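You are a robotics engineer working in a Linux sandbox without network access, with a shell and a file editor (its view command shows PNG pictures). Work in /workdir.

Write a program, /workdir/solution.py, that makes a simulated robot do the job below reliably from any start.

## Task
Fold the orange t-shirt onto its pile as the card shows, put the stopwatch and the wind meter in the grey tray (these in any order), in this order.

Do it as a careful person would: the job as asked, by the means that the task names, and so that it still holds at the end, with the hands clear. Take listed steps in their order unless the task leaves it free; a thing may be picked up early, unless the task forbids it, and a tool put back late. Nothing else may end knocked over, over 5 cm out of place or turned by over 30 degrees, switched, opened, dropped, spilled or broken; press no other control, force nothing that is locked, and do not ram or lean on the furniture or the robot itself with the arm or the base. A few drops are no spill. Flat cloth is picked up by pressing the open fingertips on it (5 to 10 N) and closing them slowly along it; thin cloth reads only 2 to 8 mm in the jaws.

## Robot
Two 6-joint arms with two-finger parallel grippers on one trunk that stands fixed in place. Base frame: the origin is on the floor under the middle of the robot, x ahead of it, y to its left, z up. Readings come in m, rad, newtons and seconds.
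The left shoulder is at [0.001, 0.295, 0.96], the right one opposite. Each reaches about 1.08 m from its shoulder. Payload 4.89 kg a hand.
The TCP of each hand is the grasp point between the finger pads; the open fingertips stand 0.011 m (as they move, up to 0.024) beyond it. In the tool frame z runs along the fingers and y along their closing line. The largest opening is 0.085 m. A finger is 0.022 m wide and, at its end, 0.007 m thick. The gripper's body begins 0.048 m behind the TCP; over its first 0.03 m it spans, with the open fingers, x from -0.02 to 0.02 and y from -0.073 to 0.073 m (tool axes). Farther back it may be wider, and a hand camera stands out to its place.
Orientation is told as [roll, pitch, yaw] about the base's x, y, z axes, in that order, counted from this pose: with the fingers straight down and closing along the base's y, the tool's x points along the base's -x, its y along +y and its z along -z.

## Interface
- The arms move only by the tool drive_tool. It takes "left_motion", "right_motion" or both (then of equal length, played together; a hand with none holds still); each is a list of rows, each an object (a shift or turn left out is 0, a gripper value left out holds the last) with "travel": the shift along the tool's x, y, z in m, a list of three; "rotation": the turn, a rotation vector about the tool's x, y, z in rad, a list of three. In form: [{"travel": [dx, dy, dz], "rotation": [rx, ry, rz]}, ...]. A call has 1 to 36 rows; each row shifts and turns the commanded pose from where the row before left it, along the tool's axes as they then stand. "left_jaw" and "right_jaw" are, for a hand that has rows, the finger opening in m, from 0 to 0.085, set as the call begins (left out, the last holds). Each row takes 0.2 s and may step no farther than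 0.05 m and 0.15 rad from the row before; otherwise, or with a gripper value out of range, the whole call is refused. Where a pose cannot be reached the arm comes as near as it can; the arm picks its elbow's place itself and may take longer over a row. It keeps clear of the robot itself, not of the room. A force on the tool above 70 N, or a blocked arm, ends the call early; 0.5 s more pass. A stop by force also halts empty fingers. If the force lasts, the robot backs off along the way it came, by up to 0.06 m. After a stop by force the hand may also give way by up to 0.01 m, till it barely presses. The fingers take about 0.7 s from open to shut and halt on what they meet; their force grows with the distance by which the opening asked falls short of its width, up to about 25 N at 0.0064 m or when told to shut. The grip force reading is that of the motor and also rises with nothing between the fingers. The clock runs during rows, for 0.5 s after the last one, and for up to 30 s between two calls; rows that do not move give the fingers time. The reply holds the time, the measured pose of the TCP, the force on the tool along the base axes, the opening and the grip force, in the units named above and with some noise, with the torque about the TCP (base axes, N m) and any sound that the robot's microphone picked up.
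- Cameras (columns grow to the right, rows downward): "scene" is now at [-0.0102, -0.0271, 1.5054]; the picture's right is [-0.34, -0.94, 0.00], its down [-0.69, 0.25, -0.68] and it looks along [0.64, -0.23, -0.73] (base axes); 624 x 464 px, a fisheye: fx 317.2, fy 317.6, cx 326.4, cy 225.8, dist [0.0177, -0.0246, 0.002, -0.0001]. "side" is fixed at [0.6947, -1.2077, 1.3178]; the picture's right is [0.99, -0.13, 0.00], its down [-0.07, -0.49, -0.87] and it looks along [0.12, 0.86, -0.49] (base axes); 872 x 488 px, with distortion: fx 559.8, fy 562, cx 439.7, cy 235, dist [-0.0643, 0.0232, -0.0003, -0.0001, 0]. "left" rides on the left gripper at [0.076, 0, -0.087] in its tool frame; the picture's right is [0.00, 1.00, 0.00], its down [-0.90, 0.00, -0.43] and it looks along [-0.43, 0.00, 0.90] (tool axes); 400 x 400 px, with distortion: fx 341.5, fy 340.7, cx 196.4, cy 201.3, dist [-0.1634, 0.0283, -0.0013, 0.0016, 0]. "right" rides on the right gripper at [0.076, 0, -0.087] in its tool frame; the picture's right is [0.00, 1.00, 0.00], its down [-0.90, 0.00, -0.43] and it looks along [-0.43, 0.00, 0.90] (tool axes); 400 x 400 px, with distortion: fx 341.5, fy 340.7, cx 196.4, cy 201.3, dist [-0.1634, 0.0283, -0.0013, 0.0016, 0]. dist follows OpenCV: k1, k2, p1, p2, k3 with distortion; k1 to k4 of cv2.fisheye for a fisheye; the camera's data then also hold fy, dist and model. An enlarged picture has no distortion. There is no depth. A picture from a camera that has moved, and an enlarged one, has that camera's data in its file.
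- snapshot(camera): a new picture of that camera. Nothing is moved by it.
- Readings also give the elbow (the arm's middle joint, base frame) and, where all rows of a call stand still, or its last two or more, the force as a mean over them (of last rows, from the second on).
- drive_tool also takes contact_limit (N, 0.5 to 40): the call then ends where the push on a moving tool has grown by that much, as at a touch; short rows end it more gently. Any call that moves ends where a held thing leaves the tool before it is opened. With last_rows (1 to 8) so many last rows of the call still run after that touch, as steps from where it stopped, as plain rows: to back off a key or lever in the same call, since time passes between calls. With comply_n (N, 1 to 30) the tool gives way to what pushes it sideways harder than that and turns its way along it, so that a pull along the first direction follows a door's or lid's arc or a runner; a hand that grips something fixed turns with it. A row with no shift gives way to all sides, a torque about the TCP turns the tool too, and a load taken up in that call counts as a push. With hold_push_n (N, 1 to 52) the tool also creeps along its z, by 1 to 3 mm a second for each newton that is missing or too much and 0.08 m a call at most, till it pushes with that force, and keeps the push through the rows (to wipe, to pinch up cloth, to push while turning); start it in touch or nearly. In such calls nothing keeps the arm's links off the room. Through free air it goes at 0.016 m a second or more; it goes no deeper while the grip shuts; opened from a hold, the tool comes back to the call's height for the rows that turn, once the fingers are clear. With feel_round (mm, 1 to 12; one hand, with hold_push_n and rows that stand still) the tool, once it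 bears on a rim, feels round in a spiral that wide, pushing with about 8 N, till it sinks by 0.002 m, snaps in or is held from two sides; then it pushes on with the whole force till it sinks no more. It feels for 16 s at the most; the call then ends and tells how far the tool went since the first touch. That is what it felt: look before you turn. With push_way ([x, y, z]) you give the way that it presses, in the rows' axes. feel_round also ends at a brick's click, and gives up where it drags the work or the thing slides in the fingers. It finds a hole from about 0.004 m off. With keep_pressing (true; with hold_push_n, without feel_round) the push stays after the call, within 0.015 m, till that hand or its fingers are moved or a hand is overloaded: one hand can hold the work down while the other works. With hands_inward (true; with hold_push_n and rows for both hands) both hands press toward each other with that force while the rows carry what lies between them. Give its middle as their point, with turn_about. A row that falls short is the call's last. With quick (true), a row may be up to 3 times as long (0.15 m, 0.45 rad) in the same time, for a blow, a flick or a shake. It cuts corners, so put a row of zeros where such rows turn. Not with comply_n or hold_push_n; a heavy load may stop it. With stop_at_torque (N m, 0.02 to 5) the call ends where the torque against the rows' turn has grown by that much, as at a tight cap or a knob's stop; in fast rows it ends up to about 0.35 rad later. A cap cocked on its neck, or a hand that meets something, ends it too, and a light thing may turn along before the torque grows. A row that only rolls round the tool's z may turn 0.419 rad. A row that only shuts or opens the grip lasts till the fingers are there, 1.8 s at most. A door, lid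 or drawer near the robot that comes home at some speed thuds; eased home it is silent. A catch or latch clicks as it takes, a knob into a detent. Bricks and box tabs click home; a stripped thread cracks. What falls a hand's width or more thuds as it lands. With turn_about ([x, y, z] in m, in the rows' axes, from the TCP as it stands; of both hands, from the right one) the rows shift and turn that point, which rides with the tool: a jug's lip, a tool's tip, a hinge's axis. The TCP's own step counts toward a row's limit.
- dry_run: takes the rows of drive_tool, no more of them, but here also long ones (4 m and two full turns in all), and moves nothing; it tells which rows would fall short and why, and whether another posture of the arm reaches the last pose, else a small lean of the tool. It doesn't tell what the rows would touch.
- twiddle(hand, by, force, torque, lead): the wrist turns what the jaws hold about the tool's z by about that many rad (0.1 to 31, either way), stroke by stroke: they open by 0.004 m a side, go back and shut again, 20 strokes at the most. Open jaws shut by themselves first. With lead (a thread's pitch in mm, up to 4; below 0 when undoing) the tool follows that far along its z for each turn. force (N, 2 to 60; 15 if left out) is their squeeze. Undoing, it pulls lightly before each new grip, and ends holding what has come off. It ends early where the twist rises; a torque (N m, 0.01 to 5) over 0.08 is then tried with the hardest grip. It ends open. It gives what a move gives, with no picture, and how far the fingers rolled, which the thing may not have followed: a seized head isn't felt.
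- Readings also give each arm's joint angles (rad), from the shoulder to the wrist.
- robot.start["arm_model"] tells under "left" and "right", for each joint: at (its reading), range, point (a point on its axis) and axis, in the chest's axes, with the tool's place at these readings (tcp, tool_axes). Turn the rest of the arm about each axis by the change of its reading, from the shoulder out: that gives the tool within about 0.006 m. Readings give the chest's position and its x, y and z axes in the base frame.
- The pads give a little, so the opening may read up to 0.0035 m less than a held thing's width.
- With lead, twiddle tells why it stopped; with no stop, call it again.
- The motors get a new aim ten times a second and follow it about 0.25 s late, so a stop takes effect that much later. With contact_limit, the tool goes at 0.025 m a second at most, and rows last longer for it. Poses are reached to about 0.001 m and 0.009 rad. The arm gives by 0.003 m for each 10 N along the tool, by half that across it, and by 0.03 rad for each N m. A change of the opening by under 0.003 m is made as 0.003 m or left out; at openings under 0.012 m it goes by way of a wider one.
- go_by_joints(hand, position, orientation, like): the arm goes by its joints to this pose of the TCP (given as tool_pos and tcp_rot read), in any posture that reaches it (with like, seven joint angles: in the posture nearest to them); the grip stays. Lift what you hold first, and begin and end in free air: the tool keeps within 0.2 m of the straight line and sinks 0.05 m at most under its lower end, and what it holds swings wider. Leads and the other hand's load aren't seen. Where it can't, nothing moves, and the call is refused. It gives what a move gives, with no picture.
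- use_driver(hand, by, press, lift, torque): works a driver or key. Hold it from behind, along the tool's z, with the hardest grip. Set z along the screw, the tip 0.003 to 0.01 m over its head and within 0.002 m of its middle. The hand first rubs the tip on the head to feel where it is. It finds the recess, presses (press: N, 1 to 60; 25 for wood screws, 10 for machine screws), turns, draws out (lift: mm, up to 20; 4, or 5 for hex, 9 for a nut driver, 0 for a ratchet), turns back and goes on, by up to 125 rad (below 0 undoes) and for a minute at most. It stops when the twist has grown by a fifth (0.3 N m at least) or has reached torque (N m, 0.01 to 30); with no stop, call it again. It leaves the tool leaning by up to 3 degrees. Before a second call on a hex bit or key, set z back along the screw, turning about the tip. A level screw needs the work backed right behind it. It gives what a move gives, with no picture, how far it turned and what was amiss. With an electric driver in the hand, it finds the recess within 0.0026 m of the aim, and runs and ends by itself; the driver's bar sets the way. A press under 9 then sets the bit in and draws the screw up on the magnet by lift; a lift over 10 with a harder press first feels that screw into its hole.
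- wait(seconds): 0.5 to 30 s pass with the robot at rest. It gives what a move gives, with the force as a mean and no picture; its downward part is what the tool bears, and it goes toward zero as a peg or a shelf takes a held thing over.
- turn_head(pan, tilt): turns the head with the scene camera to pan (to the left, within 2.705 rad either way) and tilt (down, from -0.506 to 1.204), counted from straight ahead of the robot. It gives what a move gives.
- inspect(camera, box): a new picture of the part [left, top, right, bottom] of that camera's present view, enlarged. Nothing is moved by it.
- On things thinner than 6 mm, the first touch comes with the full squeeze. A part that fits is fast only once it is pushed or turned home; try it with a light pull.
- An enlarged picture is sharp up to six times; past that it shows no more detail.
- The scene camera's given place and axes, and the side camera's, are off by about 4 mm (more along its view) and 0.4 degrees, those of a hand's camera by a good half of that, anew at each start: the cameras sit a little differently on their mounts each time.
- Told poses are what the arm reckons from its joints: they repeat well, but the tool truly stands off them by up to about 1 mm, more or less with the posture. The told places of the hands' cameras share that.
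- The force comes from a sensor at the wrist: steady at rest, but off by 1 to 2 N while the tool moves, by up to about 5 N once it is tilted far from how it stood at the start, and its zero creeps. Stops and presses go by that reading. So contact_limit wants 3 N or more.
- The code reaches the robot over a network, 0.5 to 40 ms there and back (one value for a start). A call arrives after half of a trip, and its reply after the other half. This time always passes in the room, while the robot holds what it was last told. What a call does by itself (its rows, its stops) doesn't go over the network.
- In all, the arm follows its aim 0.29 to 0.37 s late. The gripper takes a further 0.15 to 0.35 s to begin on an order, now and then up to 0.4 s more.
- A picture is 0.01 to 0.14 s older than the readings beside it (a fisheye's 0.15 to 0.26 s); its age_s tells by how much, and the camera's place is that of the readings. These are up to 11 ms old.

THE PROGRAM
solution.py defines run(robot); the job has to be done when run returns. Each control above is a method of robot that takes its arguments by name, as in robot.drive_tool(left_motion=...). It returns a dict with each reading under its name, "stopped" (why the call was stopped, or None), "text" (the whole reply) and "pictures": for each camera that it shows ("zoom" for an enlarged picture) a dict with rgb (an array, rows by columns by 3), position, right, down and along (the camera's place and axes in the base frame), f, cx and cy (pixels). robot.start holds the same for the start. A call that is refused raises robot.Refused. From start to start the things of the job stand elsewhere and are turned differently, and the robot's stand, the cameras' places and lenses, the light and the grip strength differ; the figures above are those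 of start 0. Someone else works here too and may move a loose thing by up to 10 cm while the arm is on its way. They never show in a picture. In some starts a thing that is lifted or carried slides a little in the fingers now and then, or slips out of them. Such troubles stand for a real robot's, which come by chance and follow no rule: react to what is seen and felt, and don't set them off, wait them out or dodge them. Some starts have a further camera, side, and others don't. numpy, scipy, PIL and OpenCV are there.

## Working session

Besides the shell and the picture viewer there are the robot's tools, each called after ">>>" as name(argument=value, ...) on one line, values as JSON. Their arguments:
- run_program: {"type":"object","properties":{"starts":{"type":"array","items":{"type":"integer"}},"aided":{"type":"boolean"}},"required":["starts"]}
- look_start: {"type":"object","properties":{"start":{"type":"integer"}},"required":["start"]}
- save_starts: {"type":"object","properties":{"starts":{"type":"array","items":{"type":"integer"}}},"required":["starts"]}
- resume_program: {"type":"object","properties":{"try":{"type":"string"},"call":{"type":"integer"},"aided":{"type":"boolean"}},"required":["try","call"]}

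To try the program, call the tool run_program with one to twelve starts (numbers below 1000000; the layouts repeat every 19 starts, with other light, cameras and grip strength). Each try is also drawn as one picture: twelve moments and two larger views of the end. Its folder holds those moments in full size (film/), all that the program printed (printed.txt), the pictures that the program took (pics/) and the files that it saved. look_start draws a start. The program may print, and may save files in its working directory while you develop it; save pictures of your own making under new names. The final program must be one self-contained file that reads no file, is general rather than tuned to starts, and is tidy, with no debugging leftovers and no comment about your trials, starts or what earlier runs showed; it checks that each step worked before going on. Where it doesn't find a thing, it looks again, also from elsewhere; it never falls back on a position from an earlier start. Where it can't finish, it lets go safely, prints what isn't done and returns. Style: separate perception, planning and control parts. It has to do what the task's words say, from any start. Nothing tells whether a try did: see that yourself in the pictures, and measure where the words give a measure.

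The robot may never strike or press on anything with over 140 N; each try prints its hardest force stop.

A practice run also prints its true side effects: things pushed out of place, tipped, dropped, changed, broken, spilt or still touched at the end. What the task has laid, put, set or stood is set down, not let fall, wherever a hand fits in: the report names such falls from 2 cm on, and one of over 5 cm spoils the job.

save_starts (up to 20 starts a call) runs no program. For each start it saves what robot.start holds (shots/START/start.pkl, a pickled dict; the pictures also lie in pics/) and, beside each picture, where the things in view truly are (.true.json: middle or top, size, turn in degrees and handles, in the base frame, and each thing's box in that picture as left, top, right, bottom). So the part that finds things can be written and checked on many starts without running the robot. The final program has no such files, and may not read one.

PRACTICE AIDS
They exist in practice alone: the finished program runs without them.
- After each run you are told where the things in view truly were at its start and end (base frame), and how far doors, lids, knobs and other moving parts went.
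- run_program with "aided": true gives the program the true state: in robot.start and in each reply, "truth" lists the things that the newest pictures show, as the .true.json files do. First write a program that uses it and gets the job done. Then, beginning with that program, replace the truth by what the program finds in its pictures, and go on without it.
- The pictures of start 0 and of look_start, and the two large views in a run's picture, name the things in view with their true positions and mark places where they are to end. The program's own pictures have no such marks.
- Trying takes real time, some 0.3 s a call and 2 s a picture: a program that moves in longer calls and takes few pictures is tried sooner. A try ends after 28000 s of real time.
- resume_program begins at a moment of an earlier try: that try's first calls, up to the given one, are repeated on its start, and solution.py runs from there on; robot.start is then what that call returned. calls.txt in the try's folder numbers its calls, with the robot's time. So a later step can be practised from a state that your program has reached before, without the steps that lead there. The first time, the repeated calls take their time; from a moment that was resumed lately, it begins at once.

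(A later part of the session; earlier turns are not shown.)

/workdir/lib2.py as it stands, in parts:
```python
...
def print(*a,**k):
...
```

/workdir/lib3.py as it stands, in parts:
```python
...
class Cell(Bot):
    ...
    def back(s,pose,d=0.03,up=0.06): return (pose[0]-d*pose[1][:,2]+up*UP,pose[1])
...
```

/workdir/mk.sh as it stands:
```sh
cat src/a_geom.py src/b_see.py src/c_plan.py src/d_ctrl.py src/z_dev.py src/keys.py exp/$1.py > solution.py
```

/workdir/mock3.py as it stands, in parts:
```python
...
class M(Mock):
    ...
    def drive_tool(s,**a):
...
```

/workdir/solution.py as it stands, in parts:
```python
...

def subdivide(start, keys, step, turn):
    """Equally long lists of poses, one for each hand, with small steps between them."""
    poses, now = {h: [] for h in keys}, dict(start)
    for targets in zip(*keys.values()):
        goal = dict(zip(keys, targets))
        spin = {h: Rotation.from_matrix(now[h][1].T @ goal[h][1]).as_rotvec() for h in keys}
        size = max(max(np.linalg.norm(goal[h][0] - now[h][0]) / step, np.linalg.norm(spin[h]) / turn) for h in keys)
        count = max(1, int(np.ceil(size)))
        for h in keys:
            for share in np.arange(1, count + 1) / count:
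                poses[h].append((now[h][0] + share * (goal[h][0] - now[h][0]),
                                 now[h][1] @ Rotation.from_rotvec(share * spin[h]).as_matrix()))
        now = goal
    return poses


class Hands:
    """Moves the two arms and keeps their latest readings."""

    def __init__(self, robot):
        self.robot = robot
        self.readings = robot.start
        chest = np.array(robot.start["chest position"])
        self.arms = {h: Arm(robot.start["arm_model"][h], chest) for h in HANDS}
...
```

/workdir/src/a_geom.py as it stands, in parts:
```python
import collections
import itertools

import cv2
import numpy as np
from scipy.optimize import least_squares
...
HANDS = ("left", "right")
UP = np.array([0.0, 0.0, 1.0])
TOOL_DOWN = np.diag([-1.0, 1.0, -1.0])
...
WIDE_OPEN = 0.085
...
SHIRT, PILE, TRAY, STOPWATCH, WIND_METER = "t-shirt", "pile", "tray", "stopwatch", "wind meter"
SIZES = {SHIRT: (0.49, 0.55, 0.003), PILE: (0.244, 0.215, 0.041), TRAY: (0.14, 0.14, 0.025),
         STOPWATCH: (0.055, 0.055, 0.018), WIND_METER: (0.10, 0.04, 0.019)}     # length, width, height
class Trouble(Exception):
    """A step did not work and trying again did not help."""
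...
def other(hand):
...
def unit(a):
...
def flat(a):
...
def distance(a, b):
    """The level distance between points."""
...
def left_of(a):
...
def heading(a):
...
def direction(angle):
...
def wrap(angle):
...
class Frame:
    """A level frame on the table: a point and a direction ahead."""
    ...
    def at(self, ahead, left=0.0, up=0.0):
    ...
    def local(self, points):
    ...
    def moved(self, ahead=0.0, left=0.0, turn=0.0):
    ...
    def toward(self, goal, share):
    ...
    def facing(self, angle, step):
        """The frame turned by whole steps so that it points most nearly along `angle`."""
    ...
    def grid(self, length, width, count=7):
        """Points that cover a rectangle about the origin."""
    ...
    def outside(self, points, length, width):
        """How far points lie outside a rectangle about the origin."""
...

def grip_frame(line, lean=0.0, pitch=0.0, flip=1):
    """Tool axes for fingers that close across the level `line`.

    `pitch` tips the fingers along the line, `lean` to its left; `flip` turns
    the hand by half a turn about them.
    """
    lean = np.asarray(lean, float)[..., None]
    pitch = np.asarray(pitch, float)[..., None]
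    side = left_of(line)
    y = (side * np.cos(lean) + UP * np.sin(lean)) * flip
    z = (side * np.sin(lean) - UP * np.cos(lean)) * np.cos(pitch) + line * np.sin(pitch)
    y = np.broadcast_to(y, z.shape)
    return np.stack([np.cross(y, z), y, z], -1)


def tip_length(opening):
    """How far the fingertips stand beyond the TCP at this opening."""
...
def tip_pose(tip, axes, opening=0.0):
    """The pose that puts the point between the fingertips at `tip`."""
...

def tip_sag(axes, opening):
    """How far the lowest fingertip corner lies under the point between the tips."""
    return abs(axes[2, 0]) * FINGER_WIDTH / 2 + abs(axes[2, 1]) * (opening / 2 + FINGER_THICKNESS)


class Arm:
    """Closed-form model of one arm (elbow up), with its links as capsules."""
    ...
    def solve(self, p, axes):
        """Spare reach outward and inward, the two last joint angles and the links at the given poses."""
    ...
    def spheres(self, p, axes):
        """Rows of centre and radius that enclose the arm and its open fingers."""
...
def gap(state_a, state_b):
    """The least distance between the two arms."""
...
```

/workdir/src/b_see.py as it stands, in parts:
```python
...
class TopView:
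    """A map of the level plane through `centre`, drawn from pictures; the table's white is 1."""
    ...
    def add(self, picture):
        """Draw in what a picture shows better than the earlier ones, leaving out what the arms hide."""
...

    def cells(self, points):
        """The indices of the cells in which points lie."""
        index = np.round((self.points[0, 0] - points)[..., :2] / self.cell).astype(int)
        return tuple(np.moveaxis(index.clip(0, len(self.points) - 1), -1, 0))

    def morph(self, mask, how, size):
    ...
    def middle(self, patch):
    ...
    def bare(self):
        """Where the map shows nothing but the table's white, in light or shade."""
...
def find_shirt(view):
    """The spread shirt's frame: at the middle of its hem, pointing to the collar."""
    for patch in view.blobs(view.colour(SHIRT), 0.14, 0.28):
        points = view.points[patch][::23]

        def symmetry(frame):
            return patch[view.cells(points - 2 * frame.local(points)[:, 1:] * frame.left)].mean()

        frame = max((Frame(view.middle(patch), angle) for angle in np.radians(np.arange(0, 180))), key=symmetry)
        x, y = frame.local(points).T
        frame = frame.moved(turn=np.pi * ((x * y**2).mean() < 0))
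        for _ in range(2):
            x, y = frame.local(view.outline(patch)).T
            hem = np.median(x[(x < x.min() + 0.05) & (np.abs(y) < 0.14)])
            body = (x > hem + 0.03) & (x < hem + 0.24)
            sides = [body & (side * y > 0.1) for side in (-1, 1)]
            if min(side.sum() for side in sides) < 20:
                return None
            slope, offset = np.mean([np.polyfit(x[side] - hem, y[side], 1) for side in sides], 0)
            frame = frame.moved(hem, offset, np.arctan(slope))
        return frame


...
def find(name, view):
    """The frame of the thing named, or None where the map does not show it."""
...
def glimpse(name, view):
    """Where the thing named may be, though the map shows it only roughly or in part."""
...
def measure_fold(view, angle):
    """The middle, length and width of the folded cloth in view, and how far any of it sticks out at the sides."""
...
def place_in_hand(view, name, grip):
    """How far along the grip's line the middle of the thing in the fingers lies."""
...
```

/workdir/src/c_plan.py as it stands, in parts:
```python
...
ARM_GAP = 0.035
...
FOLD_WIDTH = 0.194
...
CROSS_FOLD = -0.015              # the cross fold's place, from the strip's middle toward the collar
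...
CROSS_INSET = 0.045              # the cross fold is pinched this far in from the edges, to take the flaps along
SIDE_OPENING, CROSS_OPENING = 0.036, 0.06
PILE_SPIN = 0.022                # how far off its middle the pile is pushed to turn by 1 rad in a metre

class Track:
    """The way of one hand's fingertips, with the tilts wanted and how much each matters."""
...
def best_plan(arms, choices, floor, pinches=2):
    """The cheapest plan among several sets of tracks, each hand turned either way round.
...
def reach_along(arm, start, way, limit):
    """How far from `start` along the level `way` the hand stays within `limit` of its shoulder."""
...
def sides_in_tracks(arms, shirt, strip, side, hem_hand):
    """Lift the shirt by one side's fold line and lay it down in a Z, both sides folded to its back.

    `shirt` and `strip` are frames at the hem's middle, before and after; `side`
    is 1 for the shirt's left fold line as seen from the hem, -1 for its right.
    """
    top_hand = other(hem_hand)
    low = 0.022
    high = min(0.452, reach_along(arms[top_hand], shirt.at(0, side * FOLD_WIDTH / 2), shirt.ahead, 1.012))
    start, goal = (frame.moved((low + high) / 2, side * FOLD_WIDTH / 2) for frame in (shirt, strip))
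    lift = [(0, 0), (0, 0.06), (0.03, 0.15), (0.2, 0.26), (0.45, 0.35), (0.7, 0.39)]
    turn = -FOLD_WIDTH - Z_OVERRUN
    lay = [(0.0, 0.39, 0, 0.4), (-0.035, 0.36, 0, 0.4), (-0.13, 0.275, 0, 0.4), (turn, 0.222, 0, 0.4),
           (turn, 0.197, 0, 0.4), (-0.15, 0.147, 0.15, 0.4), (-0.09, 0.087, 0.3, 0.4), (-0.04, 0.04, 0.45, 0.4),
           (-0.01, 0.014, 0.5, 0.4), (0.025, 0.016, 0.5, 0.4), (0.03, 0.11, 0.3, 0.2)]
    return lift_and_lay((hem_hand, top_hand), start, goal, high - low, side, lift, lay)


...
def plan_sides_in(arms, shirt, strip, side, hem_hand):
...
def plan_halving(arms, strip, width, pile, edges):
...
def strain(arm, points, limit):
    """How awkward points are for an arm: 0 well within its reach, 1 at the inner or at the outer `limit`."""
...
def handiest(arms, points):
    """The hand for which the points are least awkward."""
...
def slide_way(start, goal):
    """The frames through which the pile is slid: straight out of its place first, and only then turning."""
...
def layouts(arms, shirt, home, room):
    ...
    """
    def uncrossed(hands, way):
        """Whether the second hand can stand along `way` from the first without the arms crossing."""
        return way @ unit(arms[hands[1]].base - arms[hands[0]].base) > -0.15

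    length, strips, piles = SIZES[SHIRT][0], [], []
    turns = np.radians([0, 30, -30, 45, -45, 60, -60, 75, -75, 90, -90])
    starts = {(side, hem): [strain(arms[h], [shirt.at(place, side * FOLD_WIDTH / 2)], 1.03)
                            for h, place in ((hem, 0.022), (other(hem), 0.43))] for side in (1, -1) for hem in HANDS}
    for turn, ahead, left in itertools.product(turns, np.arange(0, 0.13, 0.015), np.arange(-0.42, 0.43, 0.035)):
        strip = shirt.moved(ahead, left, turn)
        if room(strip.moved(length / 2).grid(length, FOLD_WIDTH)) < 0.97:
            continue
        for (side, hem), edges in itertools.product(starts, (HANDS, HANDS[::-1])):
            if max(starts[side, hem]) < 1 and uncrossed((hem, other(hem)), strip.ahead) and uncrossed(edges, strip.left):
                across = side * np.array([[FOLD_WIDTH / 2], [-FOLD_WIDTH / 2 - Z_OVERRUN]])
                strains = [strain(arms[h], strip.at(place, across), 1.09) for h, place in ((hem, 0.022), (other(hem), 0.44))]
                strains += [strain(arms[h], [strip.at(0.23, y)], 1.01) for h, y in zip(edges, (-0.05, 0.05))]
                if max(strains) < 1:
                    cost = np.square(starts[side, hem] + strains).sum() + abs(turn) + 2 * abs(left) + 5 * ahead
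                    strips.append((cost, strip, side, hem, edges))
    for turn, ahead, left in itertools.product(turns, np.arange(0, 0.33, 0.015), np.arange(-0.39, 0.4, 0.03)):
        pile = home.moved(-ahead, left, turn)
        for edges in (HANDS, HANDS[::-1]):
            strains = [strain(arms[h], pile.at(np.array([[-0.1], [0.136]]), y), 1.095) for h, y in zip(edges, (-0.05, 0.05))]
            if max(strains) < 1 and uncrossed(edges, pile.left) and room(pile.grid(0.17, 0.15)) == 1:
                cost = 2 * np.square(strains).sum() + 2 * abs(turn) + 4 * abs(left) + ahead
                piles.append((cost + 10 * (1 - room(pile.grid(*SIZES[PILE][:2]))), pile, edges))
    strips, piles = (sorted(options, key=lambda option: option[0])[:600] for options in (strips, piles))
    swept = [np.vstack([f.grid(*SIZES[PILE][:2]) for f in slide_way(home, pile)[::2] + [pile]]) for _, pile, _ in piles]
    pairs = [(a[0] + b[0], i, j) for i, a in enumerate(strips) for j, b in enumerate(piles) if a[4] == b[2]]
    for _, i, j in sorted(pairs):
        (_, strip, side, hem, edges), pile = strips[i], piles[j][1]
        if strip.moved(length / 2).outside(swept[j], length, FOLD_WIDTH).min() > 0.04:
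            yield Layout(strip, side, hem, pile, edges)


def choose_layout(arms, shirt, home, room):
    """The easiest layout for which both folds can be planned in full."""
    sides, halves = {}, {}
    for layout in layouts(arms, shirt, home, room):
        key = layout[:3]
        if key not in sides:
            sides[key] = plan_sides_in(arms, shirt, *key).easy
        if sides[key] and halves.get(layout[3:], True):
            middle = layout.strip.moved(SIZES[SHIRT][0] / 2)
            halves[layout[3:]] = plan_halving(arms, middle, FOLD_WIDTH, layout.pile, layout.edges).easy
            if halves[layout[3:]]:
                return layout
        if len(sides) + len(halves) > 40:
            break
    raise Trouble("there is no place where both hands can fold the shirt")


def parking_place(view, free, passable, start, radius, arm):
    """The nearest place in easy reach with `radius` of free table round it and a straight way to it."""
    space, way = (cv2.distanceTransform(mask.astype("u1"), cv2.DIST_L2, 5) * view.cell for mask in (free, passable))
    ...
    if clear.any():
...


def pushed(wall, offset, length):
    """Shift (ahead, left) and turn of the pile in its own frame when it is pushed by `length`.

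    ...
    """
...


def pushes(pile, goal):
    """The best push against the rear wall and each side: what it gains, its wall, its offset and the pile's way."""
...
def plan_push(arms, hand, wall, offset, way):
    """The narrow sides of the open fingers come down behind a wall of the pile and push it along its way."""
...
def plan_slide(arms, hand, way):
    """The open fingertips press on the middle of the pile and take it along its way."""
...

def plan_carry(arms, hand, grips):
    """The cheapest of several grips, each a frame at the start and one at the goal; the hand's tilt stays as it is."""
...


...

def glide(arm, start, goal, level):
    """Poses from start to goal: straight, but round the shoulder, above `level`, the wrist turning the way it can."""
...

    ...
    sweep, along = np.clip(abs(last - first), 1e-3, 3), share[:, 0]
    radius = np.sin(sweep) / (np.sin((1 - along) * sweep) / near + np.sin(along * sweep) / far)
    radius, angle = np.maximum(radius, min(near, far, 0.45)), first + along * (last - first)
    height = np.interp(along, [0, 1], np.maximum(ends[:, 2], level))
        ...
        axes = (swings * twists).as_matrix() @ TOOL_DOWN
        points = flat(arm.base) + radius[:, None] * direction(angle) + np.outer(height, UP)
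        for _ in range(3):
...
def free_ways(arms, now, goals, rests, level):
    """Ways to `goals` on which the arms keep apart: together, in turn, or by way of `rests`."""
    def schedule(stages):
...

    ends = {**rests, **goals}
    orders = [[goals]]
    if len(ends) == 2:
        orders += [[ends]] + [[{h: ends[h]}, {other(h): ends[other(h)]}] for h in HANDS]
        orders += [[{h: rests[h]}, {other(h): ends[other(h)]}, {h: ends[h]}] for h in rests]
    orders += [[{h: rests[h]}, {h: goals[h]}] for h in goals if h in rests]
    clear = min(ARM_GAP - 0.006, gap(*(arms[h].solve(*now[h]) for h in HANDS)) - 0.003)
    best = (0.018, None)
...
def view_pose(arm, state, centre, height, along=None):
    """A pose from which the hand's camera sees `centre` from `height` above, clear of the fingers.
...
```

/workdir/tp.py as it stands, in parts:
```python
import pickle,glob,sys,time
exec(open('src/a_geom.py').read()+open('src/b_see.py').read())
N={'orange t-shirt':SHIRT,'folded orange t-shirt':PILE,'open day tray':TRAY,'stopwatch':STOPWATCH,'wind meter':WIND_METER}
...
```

```bash
cd /workdir && python3 - <<'E'
import re
def sub(s,old,new):
    assert s.count(old)==1,(s.count(old),old); return s.replace(old,new)
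# ---- geometry
s=open('src/a_geom.py').read()
s=sub(s,"import collections\nimport itertools\n","import collections\nimport copy\nimport itertools\nimport re\n")
s=sub(s,'''def tip_sag(axes, opening):''','''def standing(point, axes, opening):
    """The pose whose lowest fingertip is level with `point`, the fingers on either side of it."""
    return tip_pose(point + tip_sag(axes, opening) * UP, axes, opening)


def shifted(pose, shift):
    return pose[0] + shift, pose[1]


def tip_sag(axes, opening):''')
open('src/a_geom.py','w').write(s)
# ---- perception
s=open('src/b_see.py').read()
s=sub(s,'''    """The spread shirt's frame: at the middle of its hem, pointing to the collar."""''','''    """The middle of the spread shirt, pointing to the collar; it is measured from the hem and the side seams."""''')
s=sub(s,'''            frame = frame.moved(hem, offset, np.arctan(slope))
        return frame
''','''            frame = frame.moved(hem, offset, np.arctan(slope))
        return frame.moved(SIZES[SHIRT][0] / 2)
''')
s=sub(s,'''    def cells(self, points):''','''    def without(self, mask):
        """A copy of the map that does not show the cells of `mask`."""
        view = copy.copy(self)
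        view.rgb, view.sharpness = self.rgb * ~mask[..., None], self.sharpness * ~mask
        return view

    def space(self, mask):
        """How far each cell lies inside a mask."""
        return cv2.distanceTransform(np.pad(mask, 1).astype("u1"), cv2.DIST_L2, 5)[1:-1, 1:-1] * self.cell

    def cells(self, points):''')
open('src/b_see.py','w').write(s)
# ---- planning
s=open('src/c_plan.py').read()
s=sub(s,'''    `shirt` and `strip` are frames at the hem's middle, before and after; `side`
    is 1 for the shirt's left fold line as seen from the hem, -1 for its right.
    """
    top_hand = other(hem_hand)
    low = 0.022
    high = min(0.452, reach_along(''','''    `shirt` and `strip` are the shirt's frames before and after; `side` is 1 for
    its left fold line as seen from the hem, -1 for its right.
    """
    top_hand = other(hem_hand)
    low = HEM_PINCH
    high = min(TOP_PINCH + 0.02, reach_along(''')
s=sub(s,"SIDE_OPENING, CROSS_OPENING = 0.036, 0.06\n","HEM_PINCH, TOP_PINCH = -0.223, 0.187      # where a side's fold line is pinched, from the shirt's middle\nSIDE_OPENING, CROSS_OPENING = 0.036, 0.06\n")
s=sub(s,"for h, place in ((hem, 0.022), (other(hem), 0.43))] for side","for h, place in ((hem, HEM_PINCH), (other(hem), TOP_PINCH))] for side")
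s=sub(s,'''        strip = shirt.moved(ahead, left, turn)
        if room(strip.moved(length / 2).grid(length, FOLD_WIDTH)) < 0.97:''','''        strip = shirt.moved(ahead - length / 2, left, turn).moved(length / 2)
        if room(strip.grid(length, FOLD_WIDTH)) < 0.97:''')
s=sub(s,'''                strains = [strain(arms[h], strip.at(place, across), 1.09) for h, place in ((hem, 0.022), (other(hem), 0.44))]
                strains += [strain(arms[h], [strip.at(0.23, y)], 1.01)''','''                strains = [strain(arms[h], strip.at(place, across), 1.085)
                           for h, place in ((hem, HEM_PINCH), (other(hem), TOP_PINCH))]
                strains += [strain(arms[h], [strip.at(CROSS_FOLD, y)], 1.01)''')
s=sub(s,"if strip.moved(length / 2).outside(swept[j]","if strip.outside(swept[j]")
s=sub(s,'''            middle = layout.strip.moved(SIZES[SHIRT][0] / 2)
            halves[layout[3:]] = plan_halving(arms, middle, FOLD_WIDTH,''','''            halves[layout[3:]] = plan_halving(arms, layout.strip, FOLD_WIDTH,''')
a=s.index("def parking_place("); b=s.index("def pushed(")
s=s[:a]+'''def radius(name):
    return np.hypot(*SIZES[name][:2]) / 2


def elbow_room(points, shirt, home, layout):
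    """How far points lie outside the room that the folding takes."""
    lanes = [shirt.toward(layout.strip, share).outside(points, SIZES[SHIRT][0], FOLD_WIDTH) - 0.05
             for share in np.linspace(0, 1, 5)]
    lanes += [frame.outside(points, *SIZES[PILE][:2]) - 0.13 for frame in slide_way(home, layout.pile)]
    return np.min(lanes, 0)


def free_spot(view, free, passable, start, size, arm):
    """The nearest place in easy reach with `size` of free table all round it and a straight way to it."""
    spots = view.points[(view.space(free) > size) & (np.abs(distance(view.points, arm.base) - 0.65) < 0.21)]
    spots = spots[np.argsort(distance(spots, start.origin))]
    lines = start.origin + (spots - start.origin)[:, None] * np.linspace(0, 1, 30)[:, None]
    way = view.space(passable)
    clear = way[view.cells(lines)].min(-1) > min(size, way[view.cells(start.origin)]) - 0.02
    if clear.any():
        return Frame([*spots[clear][0][:2], start.origin[2]], start.angle)


'''+s[b:]
a=s.index("def plan_carry("); b=s.index("def glide(")
s=s[:a]+'''def grips(name, start, goal, pile):
    """Ways to hold a thing, each a frame between the fingers at the start and one at the goal.

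    The tray is held by a wall away from the pile, the wind meter across its
    body and the stopwatch across its case, beside the buttons.
    """
    if name == TRAY:
        ends = start, goal.facing(start.angle, np.pi / 2)
        pairs = [[f.moved(turn=k * np.pi / 2).moved(0, (SIZES[TRAY][0] - TRAY_WALL) / 2) for f in ends] for k in range(4)]
        return sorted(pairs, key=lambda pair: -min(pile.outside(f.origin, *SIZES[PILE][:2]) for f in pair))[:3]
    starts = [start.moved(turn=turn) for turn in ((0,) if name == WIND_METER else (0, 0.3, -0.3))]
    return [(grip, goal.facing(grip.angle, np.pi)) for grip in starts]


def plan_carry(arms, hand, name, start, goal, pile):
    """A level way to the goal, round the near side of the pile, with the handiest grip and a steady tilt."""
    choices = []
    for first, last in grips(name, start, goal, pile):
        way = [first.toward(last, share) for share in np.linspace(0, 1, 3 + int(distance(first.origin, last.origin) / 0.05))]
        tips = np.array([f.origin for f in way])
        for _ in range(0 if name == TRAY else 30):
            tips[1:-1] -= 0.01 * (pile.outside(tips[1:-1], *SIZES[PILE][:2]) < 0.085)[:, None] * pile.ahead
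        choices.append(({hand: Track(tips, [f.ahead for f in way], 0, 0, 1.0, 0.4, (30, 30))}, hand))
    return best_plan(arms, choices, start.origin[2], 0)


def carry_heights(points, things):
    """How high a small thing is carried at each point: just off the table, and just over the things it passes."""
    heights = [(frame.outside(points, *SIZES[name][:2]) < 0.11) * (SIZES[name][2] + 0.011) for name, frame in things.items()]
    return np.max(heights, 0, initial=0.014)


def in_tray(tray, name, frame):
    """Whether the thing named lies within the tray's walls."""
    length, width = SIZES[name][:2] if name == WIND_METER else 0.7 * np.array(SIZES[name][:2])
    return np.abs(tray.local(frame.grid(length, width, 2))).max() < SIZES[TRAY][0] / 2 - TRAY_WALL + 0.003


def wind_meter_place(tray, pile):
    """The wind meter lies along a wall, with just room for a finger."""
    return tray.facing(pile.angle, np.pi / 2).moved(0, 0.029)


def stopwatch_place(tray, wind_meter):
    """The roomiest place beside the wind meter, and the room that the stopwatch leaves there."""
    spots = tray.grid(0.08, 0.08, 41)
    room = np.minimum(SIZES[TRAY][0] / 2 - TRAY_WALL - np.abs(tray.local(spots)).max(-1),
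                      wind_meter.outside(spots, *SIZES[WIND_METER][:2]))
    best = np.argmax(room - 0.2 * distance(spots, tray.origin))
    return Frame(spots[best], wind_meter.angle + np.pi / 2), room[best] - SIZES[STOPWATCH][0] / 2


'''+s[b:]
s=sub(s,"PILE_SPIN = 0.022 ","TRAY_WALL, TRAY_FLOOR = 0.005, 0.004\nPILE_SPIN = 0.022 ")
s=sub(s,'''    """Ways to `goals` on which the arms keep apart: together, in turn, or by way of `rests`."""''','''    """Ways to `goals` on which the arms keep apart: together, in turn, or by way of their `rests`."""''')
s=sub(s,'''    ends = {**rests, **goals}
    orders = [[goals]]
    if len(ends) == 2:
        orders += [[ends]] + [[{h: ends[h]}, {other(h): ends[other(h)]}] for h in HANDS]
        orders += [[{h: rests[h]}, {other(h): ends[other(h)]}, {h: ends[h]}] for h in rests]
    orders += [[{h: rests[h]}, {h: goals[h]}] for h in goals if h in rests]
''','''    orders = [[goals]]
    if len(goals) == 2:
        orders += [[{h: goals[h]}, {other(h): goals[other(h)]}] for h in HANDS]
        orders += [[{h: rests[h]}, {other(h): goals[other(h)]}, {h: goals[h]}] for h in HANDS]
    orders.append([{h: rests[h] for h in goals}, goals])
''')
s=sub(s,"def glide(arm",'''def subdivide(start, keys, step, turn):
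    """Equally long lists of poses, one for each hand, with small steps between them."""
    poses, now = {h: [] for h in keys}, dict(start)
    for targets in zip(*keys.values()):
        goal = dict(zip(keys, targets))
        spin = {h: Rotation.from_matrix(now[h][1].T @ goal[h][1]).as_rotvec() for h in keys}
        size = max(max(np.linalg.norm(goal[h][0] - now[h][0]) / step, np.linalg.norm(spin[h]) / turn) for h in keys)
        count = max(1, int(np.ceil(size)))
        for h in keys:
            for share in np.arange(1, count + 1) / count:
                poses[h].append((now[h][0] + share * (goal[h][0] - now[h][0]),
                                 now[h][1] @ Rotation.from_rotvec(share * spin[h]).as_matrix()))
        now = goal
    return poses


def rest_pose(arm):
    """A pose high up and out to the side, clear of the work and of the head's view."""
    outward = direction(1.2 * np.sign(arm.base[1]))
    return arm.base + 0.42 * outward + 0.2 * UP, grip_frame(outward)


def glide(arm''')
s=s.replace('''    radius = np.sin(sweep) / (np.sin((1 - along) * sweep) / near + np.sin(along * sweep) / far)
    radius, angle = np.maximum(radius, min(near, far, 0.45)), first''','''    out = np.sin(sweep) / (np.sin((1 - along) * sweep) / near + np.sin(along * sweep) / far)
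    out, angle = np.maximum(out, min(near, far, 0.45)), first''').replace("flat(arm.base) + radius[:, None]","flat(arm.base) + out[:, None]")
s=s.replace("def radius(name):","def half_span(name):")
open('src/c_plan.py','w').write(s)
E
cat > src/d_ctrl.py <<'E'


# --------------------------------------------------------------------------
# Control
# --------------------------------------------------------------------------

STILL_ROW = {"travel": [0, 0, 0], "rotation": [0, 0, 0]}
MOST_ROWS = 36
SHUT = 0.0
USUAL_TABLE = 0.75               # the table's height until it has been touched


class Hands:
    """Moves the two arms and keeps their latest readings."""

    def __init__(self, robot):
        self.robot = robot
        self.readings = robot.start
        chest = np.array(robot.start["chest position"])
        self.arms = {h: Arm(robot.start["arm_model"][h], chest) for h in HANDS}
        self.rests = {h: rest_pose(self.arms[h]) for h in HANDS}
        self.jaws = dict.fromkeys(HANDS, WIDE_OPEN)
        self.table = USUAL_TABLE

    def pose(self, hand):
        axes = Rotation.from_euler("xyz", self.readings[hand + "_tcp_rot"]).as_matrix() @ TOOL_DOWN
        return np.array(self.readings[hand + "_tool_pos"], float), axes

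    def opening(self, hand):
        return self.readings[hand + "_opening"]

    def tip(self, hand):
        p, axes = self.pose(hand)
        return p + tip_length(self.opening(hand)) * axes[:, 2]

    def holds(self, hand):
        return self.jaws[hand] == SHUT and self.opening(hand) > 0.0015 and self.readings[hand + "_grasp_force"] > 8

    def drive(self, rows, jaws, **options):
        """One call of drive_tool; gives the reason why it was stopped, if it was."""
        self.jaws.update(jaws)
        options.update({h + "_motion": rows[h] for h in rows})
        options.update({h + "_jaw": float(jaws[h]) for h in jaws})
        self.readings = self.robot.drive_tool(**options)
        return self.readings.get("stopped")

    def set_jaws(self, jaws, rows=1, **options):
        self.drive({h: [STILL_ROW] * rows for h in jaws}, jaws, **options)

    def follow(self, keys, step=0.04, turn=0.13, jaws=(), rest=0, **options):
        """Pass through the poses `keys` of each hand; tells whether no touch and no lost grip stopped the way."""
        last = {h: self.pose(h) for h in keys}
        poses = {h: way + way[-1:] * rest for h, way in subdivide(last, keys, step, turn).items()}
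        while all(poses.values()):
            rows = {h: [{"travel": (axes.T @ (q - p)).tolist(),
                         "rotation": Rotation.from_matrix(axes.T @ next_axes).as_rotvec().tolist()}
                        for (p, axes), (q, next_axes) in zip([last[h]] + way, way[:MOST_ROWS])] for h, way in poses.items()}
            stopped = self.drive(rows, dict(jaws), **options)
            if stopped:
                alarm = re.search(r"row (\d+).*left the tool", stopped)
                if not alarm or any(self.jaws[h] == SHUT and not self.holds(h) for h in keys):
                    return False
                last = {h: self.pose(h) for h in keys}
                poses = subdivide(last, {h: way[int(alarm[1]):] for h, way in poses.items()}, step, turn)
            else:
                last = {h: way[:MOST_ROWS][-1] for h, way in poses.items()}
                poses = {h: way[MOST_ROWS:] for h, way in poses.items()}
        return True

    def rise(self, hands, height):
        self.follow({h: [shifted(self.pose(h), height * UP)] for h in hands})

    def travel(self, goals, jaws=(), holding=()):
        """Bring hands to `goals`, well above the table; an idle hand goes to rest."""
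        now = {h: self.pose(h) for h in HANDS}
        goals = {h: goals.get(h, self.rests[h]) for h in HANDS if h not in holding}
        ways = (free_ways(self.arms, now, goals, self.rests, self.table + 0.13)
                or free_ways(self.arms, now, goals, self.rests, self.table + 0.06))
        if ways is None:
            raise Trouble("the arms are in each other's way")
        arrived = self.follow(ways, 0.049, 0.145, {**dict.fromkeys(ways, WIDE_OPEN), **dict(jaws)}, rest=1)
        if not arrived or any(np.linalg.norm(self.pose(h)[0] - goals[h][0]) > 0.03 for h in goals):
            raise Trouble("an arm did not get where it was sent")

    def rest(self):
        self.travel({})

    def touch_table(self, hand, spot):
        """Measure the table's height with the open fingertips."""
        pose = standing(spot, grip_frame(unit(flat(spot - self.arms[hand].base))), WIDE_OPEN)
        self.travel({hand: shifted(pose, 0.05 * UP)})
        if self.follow({hand: [shifted(pose, -0.05 * UP)]}, 0.004, contact_limit=4):
            raise Trouble("the table is not where it seemed to be")
        self.table = self.tip(hand)[2]

    def pinch(self, aims, opening, thickness, force, holding=()):
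        """Press the open fingertips on cloth of this thickness at each (point, axes) and close them along it."""
        poses = {h: standing(point + thickness * UP, axes, opening) for h, (point, axes) in aims.items()}
        self.travel({h: shifted(poses[h], 0.015 * UP) for h in poses}, dict.fromkeys(poses, opening), holding)
        for attempt in range(3):
            if attempt:
                self.set_jaws(dict.fromkeys(poses, opening))
            self.follow({h: [poses[h]] for h in poses})
            self.set_jaws(dict.fromkeys(poses, SHUT), 2, hold_push_n=min(force + 2 * attempt, 10))
            poses = {h: poses[h] for h in poses if not self.holds(h) or self.opening(h) < thickness - 0.0012}
            if not poses:
                return
        if not all(map(self.holds, poses)):
            raise Trouble("the cloth does not come up between the fingers")

    def pinch_both(self, plan, opening, thickness, force=6):
        """The two pinches that begin a plan: at once, or the first hand leaning aside for the second."""
        first, second = plan.first, other(plan.first)
        aims = {h: (plan.tips[h][0], plan.axes[h][int(h == second)]) for h in HANDS}
        if gap(*(self.arms[h].solve(*tip_pose(*aims[h])) for h in HANDS)) > ARM_GAP - 0.004:
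            self.pinch(aims, opening, thickness, force)
            return
        self.pinch({first: aims[first]}, opening, thickness, force)
        self.follow({first: [standing(plan.tips[first][1] + (thickness + 0.005) * UP, plan.axes[first][1], SHUT)]})
        self.pinch({second: aims[second]}, opening, thickness, force, [first])

    def lay_cloth(self, plan, stages, release):
        """Take the pinched cloth through a plan, in stages of (last key, step, rows of rest), and slip out of it."""
        begin = 2
        for end, step, rest in stages:
            if not self.follow(plan.poses(begin, end), step, rest=rest) or not all(map(self.holds, HANDS)):
                raise Trouble("the shirt slipped from a hand or caught on something")
            begin = end
        self.set_jaws(dict.fromkeys(HANDS, release))
        self.follow(plan.poses(begin), 0.025)

    def slide(self, hand, plan):
        """Press on a thing with the open fingertips and take it along the plan's way."""
        opening, force = 0.08, 15
        poses = [standing(*key, opening) for key in zip(plan.tips[hand], plan.axes[hand])]
        self.travel({hand: shifted(poses[0], 0.02 * UP)}, {hand: opening})
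        self.follow({hand: poses[:1]}, 0.01)
        self.set_jaws({hand: opening}, 5, hold_push_n=force)
        sunk = (self.pose(hand)[0] - poses[0][0]) * UP
        if abs(sunk[2]) < 0.015:
            self.follow({hand: [shifted(pose, sunk) for pose in poses[1:]]}, 0.02, 0.09, hold_push_n=force)
        self.follow({hand: [shifted(self.pose(hand), 0.06 * UP)]}, jaws={hand: WIDE_OPEN})

    def push(self, hand, plan):
        """Come down behind a thing, push it along the plan's way and draw back."""
        poses = plan.poses(0, None, WIDE_OPEN)[hand]
        self.travel({hand: shifted(poses[0], 0.07 * UP)})
        if self.follow({hand: poses[:2]}, 0.02, contact_limit=8):
            if self.follow({hand: poses[2:-2]}, 0.02, 0.07, contact_limit=15):
                self.follow({hand: poses[-2:]})
                return
        self.rise([hand], 0.09)

    def take(self, hand, pose, width, opening):
        """Come down along the fingers to `pose` and grip; tells whether something of this width is held."""
        self.follow({hand: [shifted(pose, -0.03 * pose[1][:, 2])]}, jaws={hand: opening})
        if self.follow({hand: [pose]}, 0.01, contact_limit=5):
            self.set_jaws({hand: SHUT}, 2)
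            if self.holds(hand) and abs(self.opening(hand) - width) < 0.008:
                return True
        self.release(hand, opening)
        return False

    def lower(self, hand, pose):
        """Lower what is held till it touches; tells whether it did so at about `pose`."""
        free = self.follow({hand: [shifted(pose, -0.008 * UP)]}, 0.004, contact_limit=4)
        return not free and self.holds(hand) and self.pose(hand)[0][2] < pose[0][2] + 0.011

    def release(self, hand, opening):
        """Open the fingers and draw them out along themselves."""
        self.set_jaws({hand: opening})
        p, axes = self.pose(hand)
        self.follow({hand: [(p - 0.06 * axes[:, 2], axes)]}, 0.03)

    def let_go(self):
        """Lower whatever is held onto the table, open the fingers and lift them clear."""
        held = list(filter(self.holds, HANDS))
        if held:
            height = min(self.tip(h)[2] for h in held) - self.table - 0.004
            self.follow({h: [shifted(self.pose(h), -height * UP)] for h in held}, 0.02, contact_limit=5)
            self.set_jaws({h: min(self.opening(h) + 0.02, WIDE_OPEN) for h in held})
            self.rise(held, 0.08)


class Eyes:
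    """Aims the cameras, keeps a map of the table and searches it."""

    LOOKS = {SHIRT: (0.6, 0.4, 0.002), PILE: (0.4, 0.22, 0.0015), TRAY: (0.35, 0.15, 0.001),
             STOPWATCH: (0.3, 0.15, 0.001), WIND_METER: (0.3, 0.15, 0.001)}      # height, half the side, cell

    def __init__(self, hands):
        self.hands, self.arms = hands, hands.arms
        self.map = None

    def snapshot(self, camera):
        picture = dict(self.hands.robot.snapshot(camera=camera)["pictures"][camera])
        picture["arms"] = np.vstack([self.arms[h].spheres(*self.hands.pose(h)) for h in HANDS])
        return picture

    def survey(self):
        """Draw a new map of the table from the head's camera, with the hands out of its way."""
        self.hands.rest()
        self.map = TopView([0.55, 0, self.hands.table + 0.005], 1.2, 0.005, [])
        for pan in (-0.8, 0, 0.8):
            self.hands.robot.turn_head(pan=pan, tilt=0.8)
            self.map.add(self.snapshot("scene"))

    def picture_of(self, point, height, hand=None, along=None):
        """A picture from a hand's camera, taken from straight above `point` if it can be."""
        hand = hand or handiest(self.arms, [point])
        arm = self.arms[hand]
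        self.hands.travel({hand: view_pose(arm, arm.solve(*self.hands.pose(hand)), point, height, along)})
        picture = self.snapshot(hand)
        self.map.add(picture)
        return picture

    def view_of(self, name, point, picture, raised=0.0):
        """What a picture shows round `point`, at the height of the named thing's top."""
        return TopView([*point[:2], self.hands.table + SIZES[name][2] + raised], *self.LOOKS[name][1:], [picture])

    def look(self, name, point, hand=None, along=None, raised=0.0):
        top = np.array([*point[:2], self.hands.table + SIZES[name][2]])
        return self.view_of(name, point, self.picture_of(top, self.LOOKS[name][0], hand, along), raised)

    def reach(self):
        """How far each cell of the map lies from the nearer shoulder."""
        return np.min([distance(self.map.points, arm.base) for arm in self.arms.values()], 0)

    def explore(self, near):
        """Look with a hand at the nearest patch that the map does not show yet; tells whether there was one."""
        hidden = ~self.map.seen & (np.abs(self.reach() - 0.68) < 0.3) & (distance(self.map.points, near) < 0.9)
        spots = self.map.points[self.map.space(hidden) > 0.04]
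        if len(spots):
            self.picture_of(spots[distance(spots, near).argmin()], 0.55)
        return len(spots) > 0

    def likely_places(self, name, guess, taken):
        """Where to look for a thing: at `guess`, then wherever a map hints at it outside the things `taken`."""
        if guess:
            yield guess.origin
            self.survey()
        ruled_out = (self.reach() > 1.2) | footprints(self.map.points, taken, 0.0)
        for _ in range(8):
            place = glimpse(name, self.map.without(ruled_out))
            if place is not None:
                yield place
                ruled_out |= distance(self.map.points, place) < half_span(name)
            elif not self.explore(guess.origin if guess else self.map.centre):
                return

    def locate(self, name, guess, taken, hand=None, raised=0.0):
        """The frame of the thing named, on the table's top, from a close look that has it near its middle."""
        for place in self.likely_places(name, guess, taken):
            for _ in range(3):
                view = self.look(name, place, hand, guess.ahead if guess and name == SHIRT else None, raised)
                frame = find(name, view)
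                if frame and distance(frame.origin, place) < 0.05:
                    return Frame([*frame.origin[:2], self.hands.table], frame.angle)
                last, place = place, frame.origin if frame else glimpse(name, view)
                if place is None or distance(place, last) < 0.01:
                    break
        raise Trouble(f"the {name} is not to be found")
E
cat > src/e_job.py <<'E'


# --------------------------------------------------------------------------
# The job
# --------------------------------------------------------------------------

class Job:
    """The steps of the job, each checked before the next."""

    def __init__(self, robot):
        self.hands = Hands(robot)
        self.eyes = Eyes(self.hands)
        self.arms = self.hands.arms
        self.at = {}             # where each thing on the table was last seen
        self.homes = {}          # where the things belong that are moved aside for the folding
        self.packet = 0.0        # how far the folded shirt raises the pile's outline
        self.undone = ["folding the t-shirt onto its pile", "putting the wind meter in the tray",
                       "putting the stopwatch in the tray"]

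    def do(self):
        self.look_over()
        layout = choose_layout(self.arms, self.at[SHIRT], self.at[PILE], self.room(self.at))
        self.make_room(layout)
        strip, width = self.fold_sides(layout)
        self.fold_onto_pile(self.fetch_pile(layout, strip, width))
        self.undone.pop(0)
        self.put_back()
        for name in (WIND_METER, STOPWATCH):
            self.stow(name)
            self.undone.pop(0)
        self.hands.rest()

    def give_up(self, trouble):
        """Let go, tidy up as far as can be and tell what is left."""
        print("Stopped because", trouble)
        for step in (self.hands.let_go, self.put_back, self.hands.rest):
            try:
                step()
            except (Trouble, self.hands.robot.Refused) as further:
                print("While tidying up:", further)
        print("Not done:", "; ".join(self.undone + [f"putting the {name} back" for name in self.homes]))

    def others(self, name, among=SIZES):
        return {other_name: frame for other_name, frame in self.at.items() if other_name != name and other_name in among}

    def see(self, name, hand=None):
        taken = self.others(name, (SHIRT, PILE) if name != SHIRT else ())
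        self.at[name] = self.eyes.locate(name, self.at.get(name), taken if name in (PILE, TRAY) else {}, hand,
                                         self.packet * (name == PILE))
        return self.at[name]

    def free(self, movable):
        """The cells of the map that are bare table, or will be once the things `movable` are gone."""
        view = self.eyes.map
        standing_by = {name: frame for name, frame in self.at.items() if name not in movable}
        mask = view.bare() | footprints(view.points, {name: self.at[name] for name in movable}, 0.012)
        return view.morph(mask, cv2.MORPH_CLOSE, 0.035) & ~footprints(view.points, standing_by, 0.02)

    def room(self, movable):
        """A function that tells what share of some points lies on free table."""
        view, free = self.eyes.map, self.free(movable)
        return lambda points: free[view.cells(points)].mean()

    def spot(self, start, size, hand, allowed, passable):
        """The nearest free spot for the hand among the cells `allowed`, with a way to it over the things `passable`."""
        for _ in range(5):
            place = free_spot(self.eyes.map, self.free(()) & allowed, self.free(passable), start, size, self.arms[hand])
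            if place:
                return place
            if not self.eyes.explore(self.at[TRAY].origin):
                break
        raise Trouble("there is no free place on the table")

    def look_over(self):
        """Find all the things, and the table's height."""
        self.hands.follow({h: [shifted(self.hands.pose(h), max(self.hands.table + 0.39 - self.hands.pose(h)[0][2], 0) * UP)]
                           for h in HANDS})
        self.eyes.survey()
        for name in (SHIRT, STOPWATCH, WIND_METER, PILE, TRAY):
            self.see(name)
        hand = handiest(self.arms, [self.at[PILE].origin])
        self.hands.touch_table(hand, self.spot(self.at[TRAY], 0.07, hand, True, self.at).origin)
        self.at = {name: Frame([*f.origin[:2], self.hands.table], f.angle) for name, f in self.at.items()}

    def make_room(self, layout):
        """Move aside what stands in the way of the folding."""
        needed = self.at[SHIRT], self.at[PILE], layout
        allowed = elbow_room(self.eyes.map.points, *needed) > 0
        for name in (TRAY, WIND_METER, STOPWATCH):
            if elbow_room(self.at[name].origin, *needed) < half_span(name):
                hand = handiest(self.arms, [self.at[name].origin])
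                size, passable = (half_span(name), [TRAY]) if name == TRAY else (half_span(name) + 0.02, self.at)
                spot = self.spot(self.at[name], size, hand, allowed, passable)
                if name == TRAY:
                    self.homes[TRAY] = self.see(TRAY, hand)
                self.move(name, spot, 0.025)

    def fold_sides(self, layout):
        """Fold both sides and sleeves to the shirt's back; gives the strip's frame and width."""
        shirt = self.see(SHIRT)
        for _ in range(3):
            plan = plan_sides_in(self.arms, shirt, layout.strip, layout.side, layout.hem_hand)
            if plan.slack < -0.008:
                raise Trouble("the shirt lies out of reach")
            self.hands.pinch_both(plan, SIDE_OPENING, SIZES[SHIRT][2])
            self.hands.lay_cloth(plan, [(8, 0.04, 2), (12, 0.03, 0), (16, 0.025, 0)], 0.018)
            self.at.pop(SHIRT, None)
            view = self.eyes.look(SHIRT, layout.strip.origin, along=layout.strip.ahead, raised=0.004)
            strip, length, width, excess = measure_fold(view, layout.strip.angle)
            strip.origin[2] = self.hands.table
            if abs(length - SIZES[SHIRT][0]) < 0.04 and abs(width - 0.2) < 0.025 and excess < 0.025:
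                return strip, width
            shirt = strip.moved(0, layout.side * ((width - FOLD_WIDTH) / 2 - 0.006))
        raise Trouble("the shirt's sides do not stay folded in")

    def fetch_pile(self, layout, strip, width):
        """Slide the pile to where both hands reach it; gives the plan for laying the shirt on it there."""
        hand = handiest(self.arms, [self.at[PILE].origin])
        pile = self.homes[PILE] = self.see(PILE, hand)
        for _ in range(3):
            self.hands.slide(hand, plan_slide(self.arms, hand, slide_way(pile, pile.toward(layout.pile, 1.05))))
            self.at[PILE] = layout.pile
            pile = self.see(PILE, hand)
            plan = plan_halving(self.arms, strip, width, pile, layout.edges)
            if plan.slack > -0.004 and distance(pile.origin, layout.pile.origin) < 0.04:
                return plan
        raise Trouble("the pile does not come within reach of both hands")

    def fold_onto_pile(self, plan):
        """Fold the strip in half, hem underneath, onto the pile, and measure the packet."""
        self.hands.pinch_both(plan, CROSS_OPENING, 2 * SIZES[SHIRT][2])
        self.hands.lay_cloth(plan, [(3, 0.025, 0), (8, 0.035, 3), (14, 0.025, 0)], 0.024)
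        self.packet, pile = 0.017, self.at[PILE]
        frame, length, width, excess = measure_fold(self.eyes.look(PILE, pile.origin, raised=self.packet), pile.angle)
        if max(length - SIZES[PILE][0], width - SIZES[PILE][1]) > 0.04 or excess > 0.025:
            raise Trouble(f"the shirt lies untidily on the pile, {length:.2f} by {width:.2f} m")

    def put_back(self):
        """Bring the pile and the tray back to where they stood."""
        if PILE in self.homes:
            self.push_pile(self.homes[PILE])
            del self.homes[PILE]
        if TRAY in self.homes:
            self.move(TRAY, self.homes[TRAY], 0.015)
            del self.homes[TRAY]

    def push_pile(self, home):
        """Push the pile home by its walls, so that nothing presses on the shirt."""
        hand, room = handiest(self.arms, [home.origin]), self.room([PILE])
        for _ in range(8):
            pile = self.at[PILE]
            (ahead, aside), turn = home.local(pile.origin), wrap(pile.angle - home.angle)
            in_line = abs(aside) < 0.008 and abs(turn) < 0.1
            if in_line and ahead > -0.006:
                return
            for gain, wall, offset, way in pushes(pile, home if in_line or ahead > -0.07 else home.moved(-0.05)):
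                plan = plan_push(self.arms, hand, wall, offset, way)
                landing = Frame(plan.tips[hand][0], pile.angle + wall).grid(0.03, 0.11)
                if gain > 0.003 and plan.slack > -0.004 and (wall == 0 or room(landing) == 1):
                    self.hands.push(hand, plan)
                    self.at[PILE] = way[-1]
                    self.see(PILE, hand)
                    break
            else:
                break
        if distance(self.at[PILE].origin, home.origin) > 0.04 or abs(wrap(self.at[PILE].angle - home.angle)) > 0.3:
            raise Trouble("the pile does not go back to its place")

    def move(self, name, goal, tolerance):
        """Carry a thing to a place on the table."""
        hand = handiest(self.arms, [self.at[name].origin, goal.origin])
        for _ in range(6):
            if distance(self.see(name, hand).origin, goal.origin) < tolerance:
                return
            self.carry(name, goal, hand)
        raise Trouble(f"the {name} could not be moved")

    def stow(self, name):
        """Put the wind meter in the tray, or after it the stopwatch."""
        for _ in range(7):
            hand = handiest(self.arms, [self.at[name].origin, self.at[TRAY].origin])
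            tray, thing = self.see(TRAY, hand), self.see(name, hand)
            beside, spare = stopwatch_place(tray, self.at[WIND_METER])
            if in_tray(tray, name, thing) and (name == STOPWATCH or spare > 0.001):
                return
            goal = beside if name == STOPWATCH else wind_meter_place(tray, self.at[PILE])
            if distance(thing.origin, self.arms[hand].base) > 0.93:
                goal = Frame(thing.toward(goal, 0.4).origin, thing.angle)
            self.carry(name, goal, hand)
        raise Trouble(f"the {name} does not get into the tray")

    def ground(self, point):
        """How far above the table a small thing lies at this point."""
        return TRAY_FLOOR * footprints(point, self.others(None, (SHIRT, TRAY)), 0.0)

    def approach(self, name, goal, hand, width):
        """Hover over a thing and follow it if it has moved; gives the plan and the poses for carrying it."""
        for _ in range(3):
            start = self.at[name]
            plan = plan_carry(self.arms, hand, name, start, goal, self.at[PILE])
            if plan.slack < -0.008:
                raise Trouble(f"the {name} lies out of reach")
            tips = plan.tips[hand] + (0.012 if name == TRAY else 0.003) * UP
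            poses = [standing(tip, axes, width) for tip, axes in zip(tips, plan.axes[hand])]
            self.hands.travel({hand: shifted(poses[0], -0.11 * poses[0][1][:, 2])})
            if name == TRAY:
                return plan, poses
            seen = find(name, self.eyes.view_of(name, start.origin, self.eyes.snapshot(hand), self.ground(start.origin)))
            if seen is None:
                break
            if distance(seen.origin, start.origin) < 0.006:
                return plan, poses
            self.at[name] = Frame([*seen.origin[:2], self.hands.table], seen.angle)
        return None, None

    def carry(self, name, goal, hand):
        """One try at taking a thing to `goal`, low over the table; the caller looks where it has ended."""
        hands, width = self.hands, TRAY_WALL if name == TRAY else SIZES[name][1]
        plan, poses = self.approach(name, goal, hand, width)
        if plan is None:
            return
        first, last = (shifted(poses[k], self.ground(plan.tips[hand][k]) * (name != TRAY) * UP) for k in (0, -1))
        if not hands.take(hand, first, width, width + 0.026):
            return
        opening = 0.03 if name == TRAY else width + 0.006
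        things = self.others(name, (TRAY, STOPWATCH, WIND_METER))
        heights = np.full(len(poses), 0.006) if name == TRAY else carry_heights(plan.tips[hand], things)
        way = [shifted(pose, height * UP) for pose, height in zip(poses, heights)]
        if hands.follow({hand: way}, 0.03, rest=1) and hands.holds(hand):
            if name != TRAY:
                last = self.aim(name, hand, last, heights[-1])
                hands.follow({hand: [(np.array([*last[0][:2], way[-1][0][2]]), last[1])]})
            if hands.lower(hand, last) or name == TRAY:
                self.at[name] = goal
                hands.release(hand, opening)
                return
            if hands.holds(hand):
                hands.follow({hand: way[::-1]}, 0.03)
        if hands.holds(hand):
            hands.follow({hand: [shifted(hands.pose(hand), -0.05 * UP)]}, 0.004, contact_limit=4)
        offset = flat(self.at[name].origin - plan.tips[hand][0])
        self.at[name] = Frame([*(hands.tip(hand) + offset)[:2], hands.table], self.at[name].angle)
        hands.release(hand, opening)

    def aim(self, name, hand, pose, height):
        """The pose for setting a thing down, allowing for how it lies in the fingers."""
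        grip = Frame(self.hands.tip(hand), heading(left_of(pose[1][:, 1])))
        view = self.eyes.view_of(name, grip.origin, self.eyes.snapshot(hand), height)
        return shifted(pose, -place_in_hand(view, name, grip) * grip.ahead)


def run(robot):
    job = Job(robot)
    try:
        job.do()
    except (Trouble, robot.Refused) as trouble:
        job.give_up(trouble)
E
python3 - <<'E'
s=open('/workdir/src/a_geom.py').read()
s=s.replace('''def grip_frame(line''','''def footprints(points, things, margin):
    """Whether points lie within `margin` of any of the things, given as frames by their names."""
    near = np.zeros(np.shape(points)[:-1], bool)
    for name, frame in things.items():
        near |= frame.outside(points, *SIZES[name][:2]) <= margin
    return near


def grip_frame(line''')
open('/workdir/src/a_geom.py','w').write(s)
E
```

```text
(no output)
```

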